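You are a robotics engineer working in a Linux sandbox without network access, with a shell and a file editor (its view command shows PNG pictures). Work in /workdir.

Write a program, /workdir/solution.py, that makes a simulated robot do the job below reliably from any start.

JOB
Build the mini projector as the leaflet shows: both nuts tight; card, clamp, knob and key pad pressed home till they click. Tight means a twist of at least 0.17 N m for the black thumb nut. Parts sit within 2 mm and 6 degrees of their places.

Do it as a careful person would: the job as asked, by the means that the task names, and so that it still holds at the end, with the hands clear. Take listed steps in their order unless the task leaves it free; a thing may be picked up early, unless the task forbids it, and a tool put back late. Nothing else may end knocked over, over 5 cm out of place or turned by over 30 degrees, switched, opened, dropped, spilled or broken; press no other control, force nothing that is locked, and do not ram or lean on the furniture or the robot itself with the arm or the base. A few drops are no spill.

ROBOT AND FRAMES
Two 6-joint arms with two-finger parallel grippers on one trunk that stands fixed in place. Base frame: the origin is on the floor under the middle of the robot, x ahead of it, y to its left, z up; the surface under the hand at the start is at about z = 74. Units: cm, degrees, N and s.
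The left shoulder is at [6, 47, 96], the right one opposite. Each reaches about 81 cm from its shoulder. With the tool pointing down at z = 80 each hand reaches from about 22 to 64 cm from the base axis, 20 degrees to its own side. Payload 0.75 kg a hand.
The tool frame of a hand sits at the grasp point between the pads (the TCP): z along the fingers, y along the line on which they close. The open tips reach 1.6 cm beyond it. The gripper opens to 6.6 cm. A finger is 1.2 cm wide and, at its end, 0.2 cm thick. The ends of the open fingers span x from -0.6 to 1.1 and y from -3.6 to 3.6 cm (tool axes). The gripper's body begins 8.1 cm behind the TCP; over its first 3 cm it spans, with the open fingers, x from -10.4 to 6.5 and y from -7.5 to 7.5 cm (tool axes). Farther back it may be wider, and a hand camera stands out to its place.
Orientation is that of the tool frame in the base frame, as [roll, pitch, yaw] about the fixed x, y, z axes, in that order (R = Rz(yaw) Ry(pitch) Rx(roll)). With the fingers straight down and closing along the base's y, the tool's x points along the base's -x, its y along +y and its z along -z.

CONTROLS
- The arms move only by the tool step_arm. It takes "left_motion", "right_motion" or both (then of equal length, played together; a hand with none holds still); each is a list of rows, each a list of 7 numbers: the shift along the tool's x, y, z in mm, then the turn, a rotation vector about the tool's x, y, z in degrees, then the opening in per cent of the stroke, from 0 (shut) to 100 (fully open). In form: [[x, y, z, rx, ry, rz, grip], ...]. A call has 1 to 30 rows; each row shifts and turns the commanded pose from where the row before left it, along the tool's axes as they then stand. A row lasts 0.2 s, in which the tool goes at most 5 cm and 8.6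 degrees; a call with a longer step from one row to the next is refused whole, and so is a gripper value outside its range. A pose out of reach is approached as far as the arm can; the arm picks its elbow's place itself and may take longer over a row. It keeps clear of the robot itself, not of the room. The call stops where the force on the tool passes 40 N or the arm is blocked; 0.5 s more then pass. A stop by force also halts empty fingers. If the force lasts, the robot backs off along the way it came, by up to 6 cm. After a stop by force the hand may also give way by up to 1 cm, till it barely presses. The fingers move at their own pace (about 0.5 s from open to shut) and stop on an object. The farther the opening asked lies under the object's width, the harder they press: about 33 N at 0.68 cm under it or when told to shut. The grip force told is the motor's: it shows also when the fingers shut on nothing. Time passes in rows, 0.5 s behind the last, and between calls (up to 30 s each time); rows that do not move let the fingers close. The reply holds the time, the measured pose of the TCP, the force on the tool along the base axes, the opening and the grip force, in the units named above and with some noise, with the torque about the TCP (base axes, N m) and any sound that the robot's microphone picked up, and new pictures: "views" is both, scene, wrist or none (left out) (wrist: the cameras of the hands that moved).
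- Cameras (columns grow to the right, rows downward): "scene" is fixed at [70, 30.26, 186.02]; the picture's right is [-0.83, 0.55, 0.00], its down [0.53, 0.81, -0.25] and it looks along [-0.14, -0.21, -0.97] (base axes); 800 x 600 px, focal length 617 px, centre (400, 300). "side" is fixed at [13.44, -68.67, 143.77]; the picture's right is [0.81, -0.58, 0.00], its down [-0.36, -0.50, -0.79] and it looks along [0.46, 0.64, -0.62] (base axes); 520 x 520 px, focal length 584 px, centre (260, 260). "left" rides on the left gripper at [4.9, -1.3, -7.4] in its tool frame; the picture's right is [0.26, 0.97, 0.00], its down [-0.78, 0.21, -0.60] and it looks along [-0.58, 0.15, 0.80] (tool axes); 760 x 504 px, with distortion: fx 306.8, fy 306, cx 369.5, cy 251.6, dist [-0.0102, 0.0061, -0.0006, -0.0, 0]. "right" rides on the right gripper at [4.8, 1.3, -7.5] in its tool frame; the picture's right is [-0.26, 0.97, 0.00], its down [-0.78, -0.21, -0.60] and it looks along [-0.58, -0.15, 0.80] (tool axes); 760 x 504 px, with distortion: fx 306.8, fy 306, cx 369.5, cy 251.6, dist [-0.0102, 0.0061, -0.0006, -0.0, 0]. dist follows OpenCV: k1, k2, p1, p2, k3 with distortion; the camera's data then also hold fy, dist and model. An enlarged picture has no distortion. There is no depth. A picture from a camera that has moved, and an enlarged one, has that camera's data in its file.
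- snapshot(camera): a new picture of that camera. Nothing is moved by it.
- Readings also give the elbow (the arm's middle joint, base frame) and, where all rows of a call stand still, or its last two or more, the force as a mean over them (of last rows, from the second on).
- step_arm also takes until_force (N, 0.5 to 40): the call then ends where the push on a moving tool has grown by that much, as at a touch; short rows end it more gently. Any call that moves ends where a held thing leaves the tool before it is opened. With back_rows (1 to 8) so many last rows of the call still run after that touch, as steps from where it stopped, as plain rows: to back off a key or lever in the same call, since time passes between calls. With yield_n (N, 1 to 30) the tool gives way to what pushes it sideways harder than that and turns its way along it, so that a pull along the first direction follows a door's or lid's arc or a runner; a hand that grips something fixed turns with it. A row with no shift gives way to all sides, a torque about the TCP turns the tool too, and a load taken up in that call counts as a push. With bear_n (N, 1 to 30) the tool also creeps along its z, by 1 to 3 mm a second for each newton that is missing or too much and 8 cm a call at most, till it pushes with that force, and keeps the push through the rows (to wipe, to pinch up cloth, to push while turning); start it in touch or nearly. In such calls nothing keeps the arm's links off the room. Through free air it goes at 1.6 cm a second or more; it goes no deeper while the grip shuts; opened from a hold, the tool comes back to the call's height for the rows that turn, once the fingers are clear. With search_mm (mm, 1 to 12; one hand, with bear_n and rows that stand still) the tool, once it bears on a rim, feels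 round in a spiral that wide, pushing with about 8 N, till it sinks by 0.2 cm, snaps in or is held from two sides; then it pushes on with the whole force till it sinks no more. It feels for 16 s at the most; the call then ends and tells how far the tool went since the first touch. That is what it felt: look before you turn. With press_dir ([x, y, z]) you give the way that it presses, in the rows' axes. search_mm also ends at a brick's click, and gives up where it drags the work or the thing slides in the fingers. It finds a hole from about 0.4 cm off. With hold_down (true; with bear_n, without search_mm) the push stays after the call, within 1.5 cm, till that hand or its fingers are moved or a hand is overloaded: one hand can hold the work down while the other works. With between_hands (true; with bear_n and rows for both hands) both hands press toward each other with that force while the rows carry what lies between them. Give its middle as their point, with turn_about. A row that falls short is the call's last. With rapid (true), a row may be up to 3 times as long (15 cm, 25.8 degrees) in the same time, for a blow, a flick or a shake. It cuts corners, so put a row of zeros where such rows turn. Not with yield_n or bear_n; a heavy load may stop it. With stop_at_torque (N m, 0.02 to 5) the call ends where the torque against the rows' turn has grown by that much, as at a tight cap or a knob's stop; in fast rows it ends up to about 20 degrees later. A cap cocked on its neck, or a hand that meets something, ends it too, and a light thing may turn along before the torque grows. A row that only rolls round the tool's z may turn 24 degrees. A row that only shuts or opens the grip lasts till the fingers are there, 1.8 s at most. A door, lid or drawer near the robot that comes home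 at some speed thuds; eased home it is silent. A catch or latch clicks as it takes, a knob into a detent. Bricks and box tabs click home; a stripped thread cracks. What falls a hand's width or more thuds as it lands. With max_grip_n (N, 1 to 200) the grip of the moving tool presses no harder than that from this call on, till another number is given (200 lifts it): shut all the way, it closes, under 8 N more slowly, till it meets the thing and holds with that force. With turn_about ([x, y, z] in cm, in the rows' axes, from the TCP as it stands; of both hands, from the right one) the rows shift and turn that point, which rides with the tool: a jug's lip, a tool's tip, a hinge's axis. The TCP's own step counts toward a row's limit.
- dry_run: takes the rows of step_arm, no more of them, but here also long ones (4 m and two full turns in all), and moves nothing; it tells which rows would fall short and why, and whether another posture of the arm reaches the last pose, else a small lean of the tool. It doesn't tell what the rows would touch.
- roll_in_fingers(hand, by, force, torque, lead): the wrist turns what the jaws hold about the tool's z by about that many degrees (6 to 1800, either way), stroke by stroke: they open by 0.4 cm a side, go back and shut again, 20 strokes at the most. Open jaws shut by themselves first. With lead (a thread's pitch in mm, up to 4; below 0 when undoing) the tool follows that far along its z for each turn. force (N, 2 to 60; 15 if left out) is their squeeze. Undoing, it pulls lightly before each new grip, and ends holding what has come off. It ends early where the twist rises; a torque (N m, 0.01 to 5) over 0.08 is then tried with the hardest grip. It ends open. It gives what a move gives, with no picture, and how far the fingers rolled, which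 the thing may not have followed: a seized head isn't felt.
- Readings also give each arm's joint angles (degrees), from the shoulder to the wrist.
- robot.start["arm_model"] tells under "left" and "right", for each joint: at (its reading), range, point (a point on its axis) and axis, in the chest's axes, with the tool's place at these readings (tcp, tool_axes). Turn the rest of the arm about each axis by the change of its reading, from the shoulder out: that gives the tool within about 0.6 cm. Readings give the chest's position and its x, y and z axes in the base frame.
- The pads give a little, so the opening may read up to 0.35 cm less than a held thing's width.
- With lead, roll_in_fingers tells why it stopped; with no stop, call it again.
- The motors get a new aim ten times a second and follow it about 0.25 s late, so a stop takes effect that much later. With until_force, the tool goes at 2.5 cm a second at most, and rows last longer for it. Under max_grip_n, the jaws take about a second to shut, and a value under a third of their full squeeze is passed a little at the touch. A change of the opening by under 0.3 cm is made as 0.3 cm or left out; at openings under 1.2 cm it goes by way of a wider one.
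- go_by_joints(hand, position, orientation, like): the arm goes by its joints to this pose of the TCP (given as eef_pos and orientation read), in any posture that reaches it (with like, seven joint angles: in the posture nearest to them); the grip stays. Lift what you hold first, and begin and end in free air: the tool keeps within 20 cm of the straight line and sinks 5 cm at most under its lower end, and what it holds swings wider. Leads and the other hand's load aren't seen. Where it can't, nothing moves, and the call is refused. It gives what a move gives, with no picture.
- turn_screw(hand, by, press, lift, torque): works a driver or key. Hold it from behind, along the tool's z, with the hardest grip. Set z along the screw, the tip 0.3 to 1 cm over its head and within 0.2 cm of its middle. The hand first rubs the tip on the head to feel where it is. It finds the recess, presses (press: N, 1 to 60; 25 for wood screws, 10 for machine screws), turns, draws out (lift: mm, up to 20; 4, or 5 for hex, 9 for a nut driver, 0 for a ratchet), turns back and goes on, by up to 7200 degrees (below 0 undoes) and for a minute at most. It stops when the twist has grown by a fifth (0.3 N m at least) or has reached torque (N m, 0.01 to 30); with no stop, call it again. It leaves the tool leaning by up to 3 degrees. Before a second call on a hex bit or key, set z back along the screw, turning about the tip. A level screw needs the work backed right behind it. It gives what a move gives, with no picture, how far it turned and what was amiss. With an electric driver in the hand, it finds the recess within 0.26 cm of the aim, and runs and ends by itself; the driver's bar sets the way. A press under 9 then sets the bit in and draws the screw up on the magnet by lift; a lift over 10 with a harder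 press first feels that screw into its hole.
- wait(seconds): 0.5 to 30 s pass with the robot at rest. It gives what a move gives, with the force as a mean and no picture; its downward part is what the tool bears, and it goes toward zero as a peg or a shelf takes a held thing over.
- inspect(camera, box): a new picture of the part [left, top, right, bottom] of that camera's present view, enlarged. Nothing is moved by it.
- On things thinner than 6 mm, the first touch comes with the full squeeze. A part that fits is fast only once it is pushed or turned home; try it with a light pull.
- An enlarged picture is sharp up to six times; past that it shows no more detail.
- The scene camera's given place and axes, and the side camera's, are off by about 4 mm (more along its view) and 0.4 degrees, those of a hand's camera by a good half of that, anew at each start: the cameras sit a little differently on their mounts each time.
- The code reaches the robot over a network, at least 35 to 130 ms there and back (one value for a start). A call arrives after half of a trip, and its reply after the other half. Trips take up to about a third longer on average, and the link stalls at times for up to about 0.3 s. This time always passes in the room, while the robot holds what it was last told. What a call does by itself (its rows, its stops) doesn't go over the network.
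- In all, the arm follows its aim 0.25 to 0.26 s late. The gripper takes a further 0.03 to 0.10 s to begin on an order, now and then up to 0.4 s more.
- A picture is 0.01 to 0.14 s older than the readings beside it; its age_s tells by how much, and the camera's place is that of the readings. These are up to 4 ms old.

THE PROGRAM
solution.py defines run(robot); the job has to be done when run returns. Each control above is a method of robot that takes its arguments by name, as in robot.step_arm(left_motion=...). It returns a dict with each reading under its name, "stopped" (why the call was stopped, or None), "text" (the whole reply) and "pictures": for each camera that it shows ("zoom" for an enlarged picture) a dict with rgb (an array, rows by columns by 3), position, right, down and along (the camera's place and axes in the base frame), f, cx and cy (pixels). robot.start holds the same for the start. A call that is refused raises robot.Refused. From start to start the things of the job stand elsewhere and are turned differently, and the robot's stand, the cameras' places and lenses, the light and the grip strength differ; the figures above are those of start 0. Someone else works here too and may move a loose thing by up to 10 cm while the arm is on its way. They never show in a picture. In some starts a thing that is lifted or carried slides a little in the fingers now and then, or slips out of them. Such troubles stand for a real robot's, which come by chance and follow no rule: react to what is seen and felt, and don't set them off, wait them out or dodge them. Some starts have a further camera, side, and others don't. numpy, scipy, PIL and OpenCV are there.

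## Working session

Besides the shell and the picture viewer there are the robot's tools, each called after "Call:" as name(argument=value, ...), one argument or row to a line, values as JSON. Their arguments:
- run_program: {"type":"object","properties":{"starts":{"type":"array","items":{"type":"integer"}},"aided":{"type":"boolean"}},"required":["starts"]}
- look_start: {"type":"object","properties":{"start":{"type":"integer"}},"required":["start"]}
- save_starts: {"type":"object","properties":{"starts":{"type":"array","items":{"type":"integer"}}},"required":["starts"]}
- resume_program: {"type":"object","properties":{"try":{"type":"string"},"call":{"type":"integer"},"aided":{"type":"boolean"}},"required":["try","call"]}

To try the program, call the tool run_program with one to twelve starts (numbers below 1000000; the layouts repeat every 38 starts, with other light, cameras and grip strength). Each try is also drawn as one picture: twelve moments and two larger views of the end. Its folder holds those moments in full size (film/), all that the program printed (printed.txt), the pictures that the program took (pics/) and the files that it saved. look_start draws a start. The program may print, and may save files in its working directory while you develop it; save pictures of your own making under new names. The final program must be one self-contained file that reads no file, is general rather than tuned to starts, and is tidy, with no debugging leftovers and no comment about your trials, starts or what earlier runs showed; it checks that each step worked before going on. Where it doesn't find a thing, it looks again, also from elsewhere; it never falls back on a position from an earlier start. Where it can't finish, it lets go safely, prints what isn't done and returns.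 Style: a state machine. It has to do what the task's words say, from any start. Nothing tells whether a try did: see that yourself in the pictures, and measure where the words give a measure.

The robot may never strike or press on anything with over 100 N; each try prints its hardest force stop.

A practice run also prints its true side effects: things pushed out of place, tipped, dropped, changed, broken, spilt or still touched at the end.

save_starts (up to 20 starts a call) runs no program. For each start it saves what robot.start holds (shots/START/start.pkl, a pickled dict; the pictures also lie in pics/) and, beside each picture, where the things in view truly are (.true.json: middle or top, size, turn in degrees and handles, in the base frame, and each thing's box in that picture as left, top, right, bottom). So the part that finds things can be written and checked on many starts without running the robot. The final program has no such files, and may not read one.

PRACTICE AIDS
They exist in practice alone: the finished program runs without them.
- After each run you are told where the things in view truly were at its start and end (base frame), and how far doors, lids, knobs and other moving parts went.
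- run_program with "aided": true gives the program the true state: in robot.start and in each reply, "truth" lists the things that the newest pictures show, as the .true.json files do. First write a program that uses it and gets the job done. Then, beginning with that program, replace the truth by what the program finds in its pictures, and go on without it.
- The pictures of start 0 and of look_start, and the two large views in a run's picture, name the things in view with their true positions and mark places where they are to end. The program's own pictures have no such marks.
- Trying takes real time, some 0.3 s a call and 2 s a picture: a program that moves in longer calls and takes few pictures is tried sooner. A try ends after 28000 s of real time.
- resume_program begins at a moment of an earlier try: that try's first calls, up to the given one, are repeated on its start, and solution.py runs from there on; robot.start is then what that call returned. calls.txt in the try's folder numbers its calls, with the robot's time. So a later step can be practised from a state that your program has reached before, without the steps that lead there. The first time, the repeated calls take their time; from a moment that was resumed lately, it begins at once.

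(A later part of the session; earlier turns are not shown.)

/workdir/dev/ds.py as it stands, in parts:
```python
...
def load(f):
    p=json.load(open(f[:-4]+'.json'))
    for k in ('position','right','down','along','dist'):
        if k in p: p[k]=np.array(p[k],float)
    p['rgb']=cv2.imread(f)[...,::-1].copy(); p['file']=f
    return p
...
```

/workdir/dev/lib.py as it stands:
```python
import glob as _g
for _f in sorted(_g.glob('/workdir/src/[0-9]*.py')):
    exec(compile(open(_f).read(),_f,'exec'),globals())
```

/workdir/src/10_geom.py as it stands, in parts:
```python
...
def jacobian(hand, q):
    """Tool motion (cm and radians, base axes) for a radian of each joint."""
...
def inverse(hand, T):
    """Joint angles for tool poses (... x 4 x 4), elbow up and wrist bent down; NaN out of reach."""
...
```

Call:
run_program(
  starts=[3],
  aided=true,
)

```text
start 3: the program ran to its end; ended at 362 s after 305 calls; force stops 0; side effects: none; picture: runs/013_start3/film.png
truly, at the start (base frame, cm): projector chassis middle [40.0, 13.0, 77.5], turned -90.0 degrees; finned lamp block middle [30.2, 39.0, 76.2], turned 110.0 degrees; reflector funnel middle [51.9, 22.8, 76.2], turned -88.0 degrees; grooved lens plate middle [47.2, 46.4, 76.8], turned -90.0 degrees; orange heat filter middle [47.1, 38.4, 76.8], turned -90.0 degrees; blue picture panel middle [47.2, 50.4, 76.8], turned -90.0 degrees; grooved lens plate middle [47.1, 34.4, 76.8], turned -90.0 degrees; green framed mirror middle [47.1, 42.4, 76.8], turned -90.0 degrees; cooling fan middle [55.9, 45.1, 76.0], turned -89.0 degrees; green main board middle [31.3, 30.4, 75.0], turned 98.0 degrees; speaker middle [28.3, 18.0, 75.1], turned -9.0 degrees; projector lens middle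 [52.9, 12.0, 75.8], turned -76.0 degrees; white projector cover middle [47.3, -21.4, 77.4], turned 151.0 degrees; red driver card middle [24.7, 30.6, 75.8], turned -110.0 degrees; yellow lens clamp middle [25.0, 9.2, 74.6], turned -76.0 degrees; black thumb nut middle [50.9, -2.2, 74.6], turned -64.0 degrees
truly, at the end (base frame, cm): projector chassis middle [40.0, 13.0, 77.5], turned -90.0 degrees; finned lamp block middle [30.2, 39.0, 76.2], turned 110.0 degrees; reflector funnel middle [51.9, 22.8, 76.2], turned -88.0 degrees; grooved lens plate middle [47.2, 46.4, 76.8], turned -90.0 degrees; orange heat filter middle [47.1, 38.4, 76.8], turned -90.0 degrees; blue picture panel middle [47.2, 50.4, 76.8], turned -90.0 degrees; grooved lens plate middle [47.1, 34.4, 76.8], turned -90.0 degrees; green framed mirror middle [47.1, 42.4, 76.8], turned -90.0 degrees; cooling fan middle [55.9, 45.1, 76.0], turned -89.0 degrees; green main board middle [31.3, 30.4, 75.0], turned 98.0 degrees; speaker middle [28.3, 18.0, 75.1], turned -9.0 degrees; projector lens middle [52.9, 12.0, 75.8], turned -76.0 degrees; white projector cover middle [47.3, -21.4, 77.4], turned 151.0 degrees; red driver card middle [24.7, 30.6, 75.8], turned -110.0 degrees; yellow lens clamp middle [25.0, 9.2, 74.6], turned -76.0 degrees; black thumb nut middle [50.9, -2.2, 74.6], turned -64.0 degrees
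```

```bash
cd /workdir/dev; export OMP_NUM_THREADS=1; cp ../runs/013_start3/log.pkl ../data/noise.pkl; cat > /tmp/t.py <<'E'
import sys; sys.path.insert(0,'/workdir/dev')
from dbg import *
log=pickle.load(open('/workdir/data/noise.pkl','rb'))
np.set_printoptions(precision=2)
for tag in dict.fromkeys(e['tag'] for e in log):
    L=[e for e in log if e['tag']==tag]
    P=np.array([e['r']['left_eef_pos'] for e in L]); F=np.array([e['r'].get('left_mean force',e['r']['left_contact_force']) for e in L]); q=np.array([e['q'] for e in L]); A=np.array([e['aim'][:3,3] for e in L])
    lag=np.array([inverse('left',e['aim'])-e['q'] for e in L])
    J=jacobian('left',q[0]); W=np.array([np.r_[np.array(f)/100,e['r']['left_wrist_torque']] for f,e in zip(F,L)]); tau=-W@J
    if tag[0]=='k':
        j=tag[1]; print(tag,'lag',lag[:,j],'tau',tau[:,j],'k',np.polyfit(lag[:,j],tau[:,j],1))
    elif tag[0]=='c': print(tag,F[::2].std(0),F[1::2].std(0),F.mean(0))
    else:
        V=np.vander(np.arange(20),3); dt=lambda X:X[4:]-V@np.linalg.lstsq(V,X[4:],rcond=None)[0]
        print(tag,'mm',dt(P-A).std(0)*10,'q',dt(lag).std(0),'lag',lag[4:].mean(0))
        if tag[0]==.025: print((np.diff(P,axis=0)*10).round(1).T)
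E
python /tmp/t.py
```

```text
(0.025, 1, 0) mm [0.31 0.25 0.33] q [0.03 0.05 0.04 0.07 0.08 0.03] lag [ 0.16 -0.4  -0.85  0.2   0.25  0.12]
[[ 0.   0.1  0.4 -0.7 -0.1  0.1 -0.5  0.1 -0.1  0.   0.  -0.3 -0.2  0.2  0.  -0.2  0.  -0.2 -0.3 -0.4 -1.3  0.   0.3]
 [-0.2 -0.1 -0.4 -1.3 -0.2 -0.1 -0.7 -0.1 -0.6 -0.1 -0.4  0.  -0.5 -0.2 -0.1 -0.4 -0.2 -0.5 -0.6 -1.1 -0.1  0.  -0.3]
 [ 0.   0.1  0.2  0.1  0.   0.   0.1 -0.1 -0.3  0.  -0.3  0.  -0.1  0.   0.   0.   0.   0.   0.  -0.3 -1.3 -0.4  0.6]]
(0.05, 1, 0) mm [0.15 0.31 0.39] q [0.03 0.08 0.09 0.06 0.08 0.05] lag [ 0.26 -0.64 -0.59  0.18  0.09  0.41]
(0.1, 1, 0) mm [0.29 0.33 0.28] q [0.06 0.12 0.15 0.08 0.19 0.07] lag [ 0.35 -0.49 -0.8   0.04  0.25  0.38]
(0.1, 4, 0) mm [0.26 0.36 0.54] q [0.05 0.06 0.07 0.05 0.08 0.05] lag [ 0.1  -0.93 -0.5   0.11  0.54  0.38]
(0.1, 1, 3) mm [0.33 0.35 0.34] q [0.05 0.1  0.1  0.08 0.17 0.07] lag [ 0.28 -0.86 -0.94  0.05  1.01  0.85]
(0.3, 1, 0) mm [0.3  0.35 0.45] q [0.08 0.1  0.13 0.12 0.16 0.08] lag [ 0.26 -0.85 -0.91  0.09  0.97  0.8 ]
(0.3, 6, 0) mm [0.48 0.45 0.35] q [0.09 0.1  0.12 0.11 0.14 0.11] lag [ 0.22 -0.89 -0.59  0.    0.75  0.62]
(0.3, 3, 3) mm [0.44 0.35 0.48] q [0.06 0.15 0.19 0.15 0.23 0.12] lag [-0.04 -0.99 -0.75 -0.04  0.94  0.06]
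('c', 0) [0.15 0.21 0.3 ] [0.11 0.17 0.17] [-1.94  2.1  11.63]
('c', 0.01) [0.37 0.42 1.08] [0.37 0.48 1.08] [-1.78  2.01 10.42]
('c', 0.03) [0.34 0.35 0.78] [0.2  0.4  0.89] [-1.71  2.17 10.51]
('c', 0.1) [0.47 0.32 0.84] [0.31 0.17 0.73] [-1.24  2.18  9.93]
('k', 0) lag [0.42 0.69 0.25 0.03 0.   0.41] tau [ 0.84  0.67  0.52 -0.16  0.04 -0.04] k [ 1.06 -0.01]
('k', 1) lag [ 0.16  0.43 -0.03 -0.25 -0.48 -0.04] tau [4.51 5.54 2.85 2.55 1.7  2.62] k [4.34 3.45]
('k', 2) lag [ 0.16  0.32 -0.14 -0.37 -0.52 -0.11] tau [ 0.94  1.71  0.68  0.55 -0.23  0.62] k [1.87 0.92]
('k', 3) lag [ 0.4   0.91 -0.06 -0.52 -0.43  0.31] tau [ 0.28  0.44 -0.02 -0.07 -0.16  0.34] k [0.43 0.09]
('k', 4) lag [ 0.19  0.71 -0.46 -0.98 -1.46 -0.33] tau [-0.15  0.32 -0.67 -1.34 -1.69 -0.84] k [ 0.94 -0.36]
```

```bash
cd /workdir; ls; wc -l src/*.py dev/*.py; ls data runs; cat build.sh
```

```text
build.sh
data
dev
pics
runs
shots
solution.py
src
start0
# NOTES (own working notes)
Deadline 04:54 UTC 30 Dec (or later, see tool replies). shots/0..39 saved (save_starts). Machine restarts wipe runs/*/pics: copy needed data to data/
  165 src/10_geom.py
   89 src/20_shape.py
  163 src/30_parts.py
  255 src/40_vision.py
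   83 src/50_belief.py
  126 src/55_arm.py
   36 dev/ba.py
   26 dev/cal1.py
   38 dev/cal2.py
   28 dev/cal3.py
   30 dev/cal4.py
   11 dev/camfix.py
   35 dev/collect1.py
   39 dev/collect2.py
   38 dev/collect3.py
   27 dev/dbg.py
   30 dev/ds.py
   48 dev/exp1.py
   28 dev/exp2.py
    3 dev/lib.py
   56 dev/m_chassis.py
   37 dev/m_finger.py
   11 dev/m_finger2.py
   73 dev/m_parts.py
   23 dev/m_room.py
   42 dev/simple.py
    7 dev/truth.py
 1547 total
data:
cal.pkl
cal_start1
cal_start22
cal_start23
chassis_ba.pkl
close_start3
grip_start0
noise.pkl
zoom_start0
zoom_start12
zoom_start21
zoom_start22
zoom_start3
zoom_start9

runs:
003_start1
004_start1
007_start1
007_start22
007_start23
008_start0
008_start12
008_start21
008_start22
008_start3
008_start9
009_start0
009_start3
010_start0
011_start3
012_start3
013_start3
#!/bin/bash
cd /workdir; cat src/[0-9]*.py > solution.py; [ -n "$1" ] && cat "$1" >> solution.py; python -c "import ast;ast.parse(open('solution.py').read())" && wc -l solution.py
```

```bash
cd /workdir; cat src/00* src/10_geom.py src/20_shape.py src/30_parts.py
```

```text
import itertools
import math

import cv2
import numpy as np
from scipy.spatial import ConvexHull
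from scipy.spatial.transform import Rotation

TABLE = 74.0
HANDS = ("left", "right")
UP = np.array([0.0, 0.0, 1.0])
DEG = math.pi / 180


# ---------------------------------------------------------------- rigid poses (4 x 4, cm)

def shift(x=0.0, y=0.0, z=0.0):
    T = np.eye(4)
    T[:3, 3] = x, y, z
    return T


def turn(axis, degrees):
    """Rotation about the x (0), y (1) or z (2) axis."""
    c, s = math.cos(degrees * DEG), math.sin(degrees * DEG)
    i, j = (axis + 1) % 3, (axis + 2) % 3
    T = np.eye(4)
    T[i, i] = T[j, j] = c
    T[i, j], T[j, i] = -s, s
    return T


def inv(T):
    out = np.eye(4)
    out[:3, :3] = T[:3, :3].T
    out[:3, 3] = -T[:3, :3].T @ T[:3, 3]
    return out


def apply(T, points):
    return np.asarray(points) @ T[:3, :3].T + T[:3, 3]


def from_twist(v):
    """Pose from a shift (cm) and a rotation vector (radians)."""
    T = np.eye(4)
    T[:3, :3] = cv2.Rodrigues(np.asarray(v[3:6], float))[0]
    T[:3, 3] = v[:3]
    return T


def to_twist(T):
    return np.r_[T[:3, 3], Rotation.from_matrix(T[:3, :3]).as_rotvec()]


def adjoint(T):
    """Carries a twist from the frame's own axes and origin to those of its parent."""
    A = np.kron(np.eye(2), T[:3, :3])
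    A[:3, 3:] = np.cross(T[:3, 3], T[:3, :3].T).T
    return A


def blend(A, B, t):
    return A @ from_twist(t * to_twist(inv(A) @ B))


def gap(A, B):
    """Distance (cm) and angle (degrees) between two poses."""
    cos = (np.trace(A[:3, :3].T @ B[:3, :3]) - 1) / 2
    return float(np.linalg.norm(A[:3, 3] - B[:3, 3])), math.acos(min(1.0, max(-1.0, cos))) / DEG


def unit(v):
    v = np.asarray(v, float)
    return v / np.maximum(np.linalg.norm(v, axis=-1, keepdims=True), 1e-12)


def wrap(degrees):
    return (degrees + 180.0) % 360.0 - 180.0


def heading(T, axis=0):
    return math.atan2(T[1, axis], T[0, axis]) / DEG


def raised(T, height):
    return shift(z=height) @ T


def tool_down(x, y, z, yaw=0.0, lean=0.0):
    """Tool pose with the fingers down; at yaw 0 the camera side faces the robot."""
    return shift(x, y, z) @ turn(2, yaw) @ turn(1, 180 - lean)


# ---------------------------------------------------------------- arm kinematics

MIRROR = {"left": -1.0, "right": 1.0}
SHOULDER = {"left": np.array([6.0, 47.0, 96.0]), "right": np.array([6.0, -47.0, 96.0])}
ELBOW_AHEAD, ELBOW_UP, FOREARM, HAND_LENGTH = 5.955, 30.0, 30.0, 19.97
UPPER_ARM = math.hypot(ELBOW_AHEAD, ELBOW_UP)
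JOINT_LOW = np.array([-120.0, -98.0, 29.0, -100.0, 14.0, -168.0])
JOINT_HIGH = np.array([120.0, 67.0, 172.0, 100.0, 120.0, 168.0])
LINK_MASSES = ((1, 1.3, (2, 0, 15)), (2, 1.1, (15, 0, 0)), (4, 0.4, (2, 0, 0)), (5, 0.7, (8, 0, 1.5)))


def link_frames(hand, q):
    """Frames at the six joints (degrees) and, last, the tool frame."""
    s = MIRROR[hand]
    waist = shift(*SHOULDER[hand]) @ turn(2, s * q[0])
    upper = waist @ turn(1, q[1])
    elbow = upper @ shift(ELBOW_AHEAD, 0, ELBOW_UP) @ turn(1, q[2] - 90)
    fore = elbow @ shift(FOREARM) @ turn(0, s * q[3])
    wrist = fore @ turn(1, q[4])
    palm = wrist @ turn(0, s * q[5])
    return [waist, upper, elbow, fore, wrist, palm, palm @ shift(HAND_LENGTH) @ turn(1, 90)]


def forward(hand, q):
    return link_frames(hand, q)[-1]


def jacobian(hand, q):
    """Tool motion (cm and radians, base axes) for a radian of each joint."""
    frames = link_frames(hand, q)
    s = MIRROR[hand]
    axes = np.array([F[:3, k] * sign for F, k, sign in zip(frames, (2, 1, 1, 0, 1, 0), (s, 1, 1, s, 1, s))])
    levers = frames[-1][:3, 3] - np.array([F[:3, 3] for F in frames[:6]])
    return np.vstack([np.cross(axes, levers).T, axes.T])


def inverse(hand, T):
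    """Joint angles for tool poses (... x 4 x 4), elbow up and wrist bent down; NaN out of reach."""
    s = MIRROR[hand]
    w = T[..., :3, 3] - HAND_LENGTH * T[..., :3, 2] - SHOULDER[hand]
    level, span = np.hypot(w[..., 0], w[..., 1]), np.linalg.norm(w, axis=-1)
    span = np.where((span < UPPER_ARM + FOREARM) & (level > 4), span, np.nan)
    bearing, crank = np.arctan2(w[..., 1], w[..., 0]), math.atan2(ELBOW_AHEAD, ELBOW_UP)
    elbow = np.arccos((span ** 2 - UPPER_ARM ** 2 - FOREARM ** 2) / (2 * UPPER_ARM * FOREARM)) + crank
    lift = np.arccos((span ** 2 + UPPER_ARM ** 2 - FOREARM ** 2) / (2 * UPPER_ARM * span))
    shoulder = math.pi / 2 - np.arctan2(w[..., 2], level) - lift - crank
    cb, sb, cp, sp = np.cos(bearing), np.sin(bearing), np.sin(shoulder + elbow), -np.cos(shoulder + elbow)
    along = np.einsum("...i,...ij->...j", np.stack([cb * cp, sb * cp, -sp], -1), T[..., :3, :3])
    x, y, z = T[..., 0, 2], T[..., 1, 2], T[..., 2, 2]
    twist = np.arctan2(cb * y - sb * x, -(cb * x + sb * y) * sp - cp * z)
    pitch, roll = np.arccos(np.clip(along[..., 2], -1, 1)), np.arctan2(along[..., 1], -along[..., 0])
    return np.stack([s * bearing, shoulder, elbow, s * twist, pitch, s * roll], -1) / DEG


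def strain(hand, T):
    """How awkward tool poses are for an arm: about 0 when at ease, infinite where it cannot go."""
    q = inverse(hand, T)
    allowed = ((q > JOINT_LOW) & (q < JOINT_HIGH)).all(-1)
    stretch, twist, roll = (np.maximum(v, 0) for v in (66 - q[..., 2], abs(q[..., 3]) - 40, abs(q[..., 5]) - 130))
    lean = np.arccos(np.clip(-T[..., 2, 2], -1, 1)) / DEG
    return np.where(allowed, (stretch / 24) ** 3 + (twist / 50) ** 2 + (roll / 50) ** 2 + (lean / 35) ** 2, np.inf)


def gravity_torques(hand, q):
    """Torque (N m) that the arm's own weight puts on each joint."""
    frames, axes = link_frames(hand, q), jacobian(hand, q)[3:].T
    torques = np.zeros(6)
    for link, mass, centre in LINK_MASSES:
        levers = apply(frames[link], centre) - np.array([F[:3, 3] for F in frames[:link + 1]])
        torques[:link + 1] += (axes[:link + 1] * np.cross(levers, -0.0981 * mass * UP)).sum(1)
    return torques


# ---------------------------------------------------------------- solid models

class Solid:
    """A convex body of one colour. A ghost hides what is behind it but offers no edges."""

    def __init__(self, points, colour, ghost=False):
        self.points = np.asarray(points, float)
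        self.colour = np.asarray(colour, float)
        self.ghost = ghost

    def moved(self, T):
        return Solid(apply(T, self.points), self.colour, self.ghost)


def box(x, y, z, colour, ghost=False):
    """A box from its extents: each a (low, high) pair or a half width."""
    spans = [s if np.ndim(s) else (-s, s) for s in (x, y, z)]
    return Solid(list(itertools.product(*spans)), colour, ghost)


def lathe(profile, colour, x=0.0, y=0.0, sides=20, ghost=False):
    """An upright round body from (radius, height) pairs."""
    angles = (np.arange(sides) + 0.5) * 2 * math.pi / sides
    grow = 2 / (1 + math.cos(math.pi / sides))
    return Solid([(x + r * grow * math.cos(a), y + r * grow * math.sin(a), z) for r, z in profile for a in angles],
                 colour, ghost)


def disc(radius, z, colour, x=0.0, y=0.0, sides=20, ghost=False):
    return lathe([(radius, z[0]), (radius, z[1])], colour, x, y, sides, ghost)


def wall(inner, thick, span, z, lead, colour):
    """A wall facing -x at x = inner, with its upper inner edge bevelled by lead = (width, depth)."""
    outline = [(inner, z[0]), (inner + thick, z[0]), (inner + thick, z[1]), (inner + lead[0], z[1]),
               (inner, z[1] - lead[1])]
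    return Solid([(x, y, h) for x, h in outline for y in span], colour)


def pocket(T, half_x, half_y, thick, z, lead, colour):
    """Four bevelled walls round a rectangular seat."""
    ends = wall(half_y, thick, (-half_x - thick, half_x + thick), z, lead, colour)
    sides = wall(half_x, thick, (-half_y, half_y), z, lead, colour)
    return [(ends if angle % 180 else sides).moved(T @ turn(2, angle)) for angle in (0, 90, 180, 270)]


def hull_faces(points):
    """Face planes of a convex hull, and its edges as (vertex, vertex, face, face)."""
    hull = ConvexHull(points)
    _, first, face_of = np.unique(np.round(hull.equations * 2e3), axis=0, return_index=True, return_inverse=True)
    face_of = face_of.ravel()
    edges = []
    for k, (corners, others) in enumerate(zip(hull.simplices, hull.neighbors)):
        for j, other in enumerate(others):
            if other > k and face_of[other] != face_of[k]:
                edges.append((corners[j - 1], corners[j - 2], face_of[k], face_of[other]))
    return hull.equations[first], np.array(edges)


class Shape:
    """Convex solids joined into one rigid model, with points sampled along its edges."""

    def __init__(self, solids, spacing=0.12):
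        self.solids = solids
        planes, colours, edges, self.face_start, self.vertex_start = [], [], [], [0], [0]
        for solid in solids:
            faces, links = hull_faces(solid.points)
            if not solid.ghost:
                edges.append(links + np.repeat([self.vertex_start[-1], self.face_start[-1]], 2))
            planes.append(faces)
            colours.append(np.tile(solid.colour, (len(faces), 1)))
            self.face_start.append(self.face_start[-1] + len(faces))
            self.vertex_start.append(self.vertex_start[-1] + len(solid.points))
        self.planes, self.colours = np.vstack(planes), np.vstack(colours)
        self.vertices = np.vstack([s.points for s in solids])
        self.low, self.high = self.vertices.min(0), self.vertices.max(0)
        self.centre = (self.low + self.high) / 2
        self.radius = float(np.linalg.norm(self.vertices - self.centre, axis=1).max())
        edges = np.vstack(edges) if edges else np.zeros((0, 4), int)
        lengths = np.linalg.norm(self.vertices[edges[:, 1]] - self.vertices[edges[:, 0]], axis=1)
        counts = np.round(lengths / spacing).astype(int)
        self.links = np.repeat(edges, counts, axis=0)
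        self.along = np.concatenate([(np.arange(n) + 0.5) / n for n in counts] + [[]])[:, None]
        a, b = self.vertices[self.links[:, 0]], self.vertices[self.links[:, 1]]
        self.samples, self.tangents = a + self.along * (b - a), unit(b - a)
        self.normals = self.planes[self.links[:, 2:], :3]
        self.smooth = (self.normals[:, 0] * self.normals[:, 1]).sum(1) > 0.88


# ---------------------------------------------------------------- the kit, measured in cm

CLOTH = (70, 105, 135)
GREY, DARK, STEEL, WHITE = (105, 105, 108), (42, 42, 44), (165, 165, 165), (210, 210, 205)
PINK, YELLOW = (190, 115, 125), (220, 185, 48)
FLOOR, LEAD = 0.4, (0.12, 0.12)
POSTS = ((8.3, 5.0), (-8.3, -5.0))
LID = 4.7
TIP, TIP_MIDDLE, FULL_OPENING = 1.6, 0.36, 6.6


def plate_guides(T, slots, half):
    """Two grooved uprights that take plates at these places along x."""
    solids = []
    for side in (T, T @ turn(2, 180)):
        solids.append(wall(half, 0.315, (slots[0] - 0.7, slots[-1] + 0.7), (FLOOR, 2.0), LEAD, GREY).moved(side @ turn(2, 90)))
        for x, s in itertools.product(slots, (1, -1)):
            rib = wall(0.385, 0.315, sorted((s * (half - 0.5), s * half)), (FLOOR, 2.0), LEAD, GREY)
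            solids.append(rib.moved(side @ shift(x) @ turn(2, 90 - 90 * s)))
    return solids


def saddle(T, z, colour):
    """A bar with two horns that holds the lens barrel; z gives its foot, its top and the horns' top."""
    horn = Solid([(x, s * y, h) for x, y, h in ((1.535, 0.3, z[0]), (1.93, 0.3, z[0]), (1.93, 0.3, z[2]),
                                                (1.535, 0.3, z[2] - 0.2), (1.7, 0.3, z[2])) for s in (1, -1)], colour)
    return [box(1.535, 0.3, z[:2], colour).moved(T), horn.moved(T), horn.moved(T @ turn(2, 180))]


def posts():
    solids = []
    for x, y in POSTS:
        solids += [disc(0.43, (FLOOR, 5.6), GREY, x, y, 16), lathe([(0.3, 5.6), (0.3, 6.98), (0.2, 7.1)], STEEL, x, y, 14)]
    return solids


def chassis():
    solids = [box(9.1, 5.8, (0, FLOOR), (88, 88, 90))]
    for T in (np.eye(4), turn(2, 180)):
        solids += [box(9.5, (5.83, 6.2), (0, 1.2), GREY).moved(T), box((9.13, 9.5), 5.83, (0, 1.2), GREY).moved(T)]
    for x, y, half_x, half_y, top in ((-7.7, 2.4, 1.035, 2.535, 1.38), (-4.74, 2.4, 1.335, 2.535, 1.08),
                                      (3.7, -2.1, 0.335, 0.635, 1.29), (7.9, -2.1, 0.335, 0.635, 1.29),
                                      (1.3, -3.5, 1.135, 1.535, 1.08), (-6.6, -3.3, 0.635, 2.035, 1.58)):
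        solids += pocket(shift(x, y), half_x, half_y, 0.275, (FLOOR, top), LEAD, GREY)
    solids += plate_guides(shift(-0.3, 2.4), (-2.1, -0.7, 0.7, 2.1), 2.535)
    solids += plate_guides(shift(5.8, 2.4) @ turn(2, 45), (0,), 2.835)
    for y in (-3.475, -4.715):
        solids += saddle(shift(5.8, y), (FLOOR, 1.5, 2.95), GREY)
    for x, y in ((-4.8, -4.9), (-1.0, -2.6)):
        solids += [disc(0.45, (FLOOR, 0.88), GREY, x, y, 16), lathe([(0.2, 0.88), (0.2, 1.53), (0.11, 1.68)], GREY, x, y, 10)]
    solids += [disc(0.3, (FLOOR, 0.88), GREY, x, y, 14) for x, y in ((-4.8, -2.1), (-1.0, -4.9))]
    return solids + posts()


def lamp():
    metal = (165, 168, 175)
    solids = [box(1, 2.5, (0, 0.35), metal), box((0.52, 0.9), 2.49, (0.35, 4.4), metal),
              box((0.52, 0.9), 1.19, (4.4, 4.41), YELLOW), box((0.9, 0.95), 1.0, (1.33, 3.33), WHITE),
              box((0.9, 0.98), 0.6, (1.73, 2.93), YELLOW), box((-0.85, 0.52), 2.38, (0.35, 3.6), (55, 57, 62), True)]
    return solids + [box((-1, 0.52), 0.1, (0.35, 4.4), metal).moved(shift(0, 0.597 * i)) for i in range(-4, 5)]


def funnel():
    horn = [(x, s * y, 2.35 + t * z) for x, y, z in ((0.81, 2.22, 1.79), (-1.3, 0.91, 0.92)) for s in (1, -1) for t in (1, -1)]
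    return [box(1.3, 2.5, (0, 0.27), DARK), box((0.81, 1.28), 2.48, (0.27, 4.4), DARK), Solid(horn, (190, 195, 200)),
            box((1.28, 1.29), 2.02, (0.63, 4.07), WHITE)]


def board():
    solids = [box(2.4, 1.9, (0, 0.21), (40, 105, 55)), box(1.0, (-1.5, 0.1), (0.21, 2.0), (190, 190, 192))]
    solids += pocket(shift(-0.4, 1.1), 1.125, 0.325, 0.26, (0.21, 0.93), LEAD, (200, 195, 175))
    chips = (((-2.05, -1.35), (-0.7, 0.1)), ((1.3, 2.1), (-1.3, -0.5)), ((1.4, 2.0), (-0.16, 0.08)))
    return solids + [box(x, y, (0.21, 0.29), DARK) for x, y in chips]


def speaker():
    return [box(1.1, 1.5, (0, 2.2), DARK), disc(0.97, (2.2, 2.21), (195, 195, 190), sides=24)]


def card():
    return [box(1.1, 0.3, (0, 2.6), (185, 45, 45))]


def plate(rim, pane, half=2.5):
    return [box(0.35, half, (0, 4.4), rim), box(0.355, half - 0.5, (0.6, 3.8), pane, True)]


def fan():
    return [box(0.6, 2.0, (0, 4.0), DARK)]


def lens():
    black, glass = (52, 52, 54), (85, 80, 150)
    rings = ((1.5, (-1.8, 3.1), black), (1.77, (0.38, 0.83), (175, 140, 50)), (1.75, (-3.1, -1.8), black),
             (1.2, (3.1, 3.11), glass), (1.25, (-3.11, -3.1), glass))
    return [disc(r, span, colour, sides=32).moved(shift(z=1.75) @ turn(0, -90)) for r, span, colour in rings]


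def clamp():
    return [box(2.4, 0.6, (4.2, 4.8), YELLOW)] + [box(x, 0.6, (0, 4.2), YELLOW) for x in ((1.8, 2.4), (-2.4, -1.8))]


def cover():
    black = (50, 50, 52)
    solids = [box(9.5, 6.2, (0, LID), WHITE), box(3.55, 0.64, (6.1, 6.9), black)]
    solids += [box(x, 0.64, (LID, 6.1), black) for x in ((2.64, 3.55), (-3.55, -2.64))]
    solids += pocket(shift(-3.0, 3.9), 1.94, 0.945, 0.245, (LID, LID + 0.47), LEAD, black)
    solids += [disc(0.33, (LID, LID + 0.005), DARK, x, y, 14) for x, y in POSTS]
    return solids + [disc(0.31, (LID, LID + 0.8), STEEL, 5.8, -3.4, 14)]


def nut():
    return [disc(1.1, (0.4, 1.2), DARK, sides=28), disc(0.75, (0, 0.4), DARK, sides=20),
            disc(0.33, (1.2, 1.205), (15, 15, 17), sides=16)]


def keypad():
    return [box(1.87, 0.89, (0, 1.47), (120, 120, 122))] + [disc(0.42, (1.47, 1.53), DARK, x, 0, 16) for x in (-1.16, 0, 1.16)]


def knob():
    return [disc(1.2, (0, 1.4), (35, 140, 135), sides=28)]


def rack():
    solids = [box(12.2, 4.0, (0, 0.6), PINK)]
    for x, half_x, half_y in ((-10, 0.35, 2.5), (-6, 0.35, 2.5), (-2, 0.35, 2.8), (2, 0.35, 2.5), (6, 0.35, 2.5), (10, 0.6, 2)):
        solids += pocket(shift(x), half_x + 0.07, half_y + 0.07, 0.4, (0.6, 1.88), LEAD, PINK)
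    return solids


def card_stand():
    return [box(2.4, 1.8, (0, 0.5), PINK)] + pocket(np.eye(4), 1.17, 0.38, 0.4, (0.5, 1.28), LEAD, PINK)


def cradle():
    return [box(2.8, 3.0, (0, 0.39), PINK)] + [s for y in (-1.41, 1.19) for s in saddle(shift(0, y), (0.39, 0.92, 1.94), PINK)]


def leaflet():
    return [box((0, 0.15), 21.6, (0, 28), (205, 200, 190)).moved(turn(1, 31))]


def platform():
    return [box((-20, 18.2), 60, (TABLE, 84.3), (60, 60, 62), True)] + [
        disc(7.5, (84.3, 102), DARK, 6, y, 8, True) for y in (47, -47)]


def fingers(opening):
    """The two fingers in the tool frame; their inner faces flare away from the tips."""
    def section(side, z, x, outer):
        return [(a, side * (opening / 2 + b), z) for a in x for b in (0.09 * (TIP - z), outer)]

    solids = []
    for side in (1, -1):
        waist = section(side, -2.0, (-1.373, 1.565), 1.737)
        root = section(side, -5.0, (-2.8, 2.3), 2.65) + section(side, -7.5, (-2.0, 2.05), 2.65)
        bulge = disc(1.0, sorted((side * (opening / 2 + 0.55), side * (opening / 2 + 2.65))), DARK, sides=12, ghost=True)
        solids += [Solid(section(side, TIP, (-0.143, 0.855), 0.109) + waist, DARK), Solid(waist + root, DARK, True),
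                   bulge.moved(shift(1.93, 0, -4.85) @ turn(0, -90))]
    return solidscat: 'src/00*': No such file or directory
```

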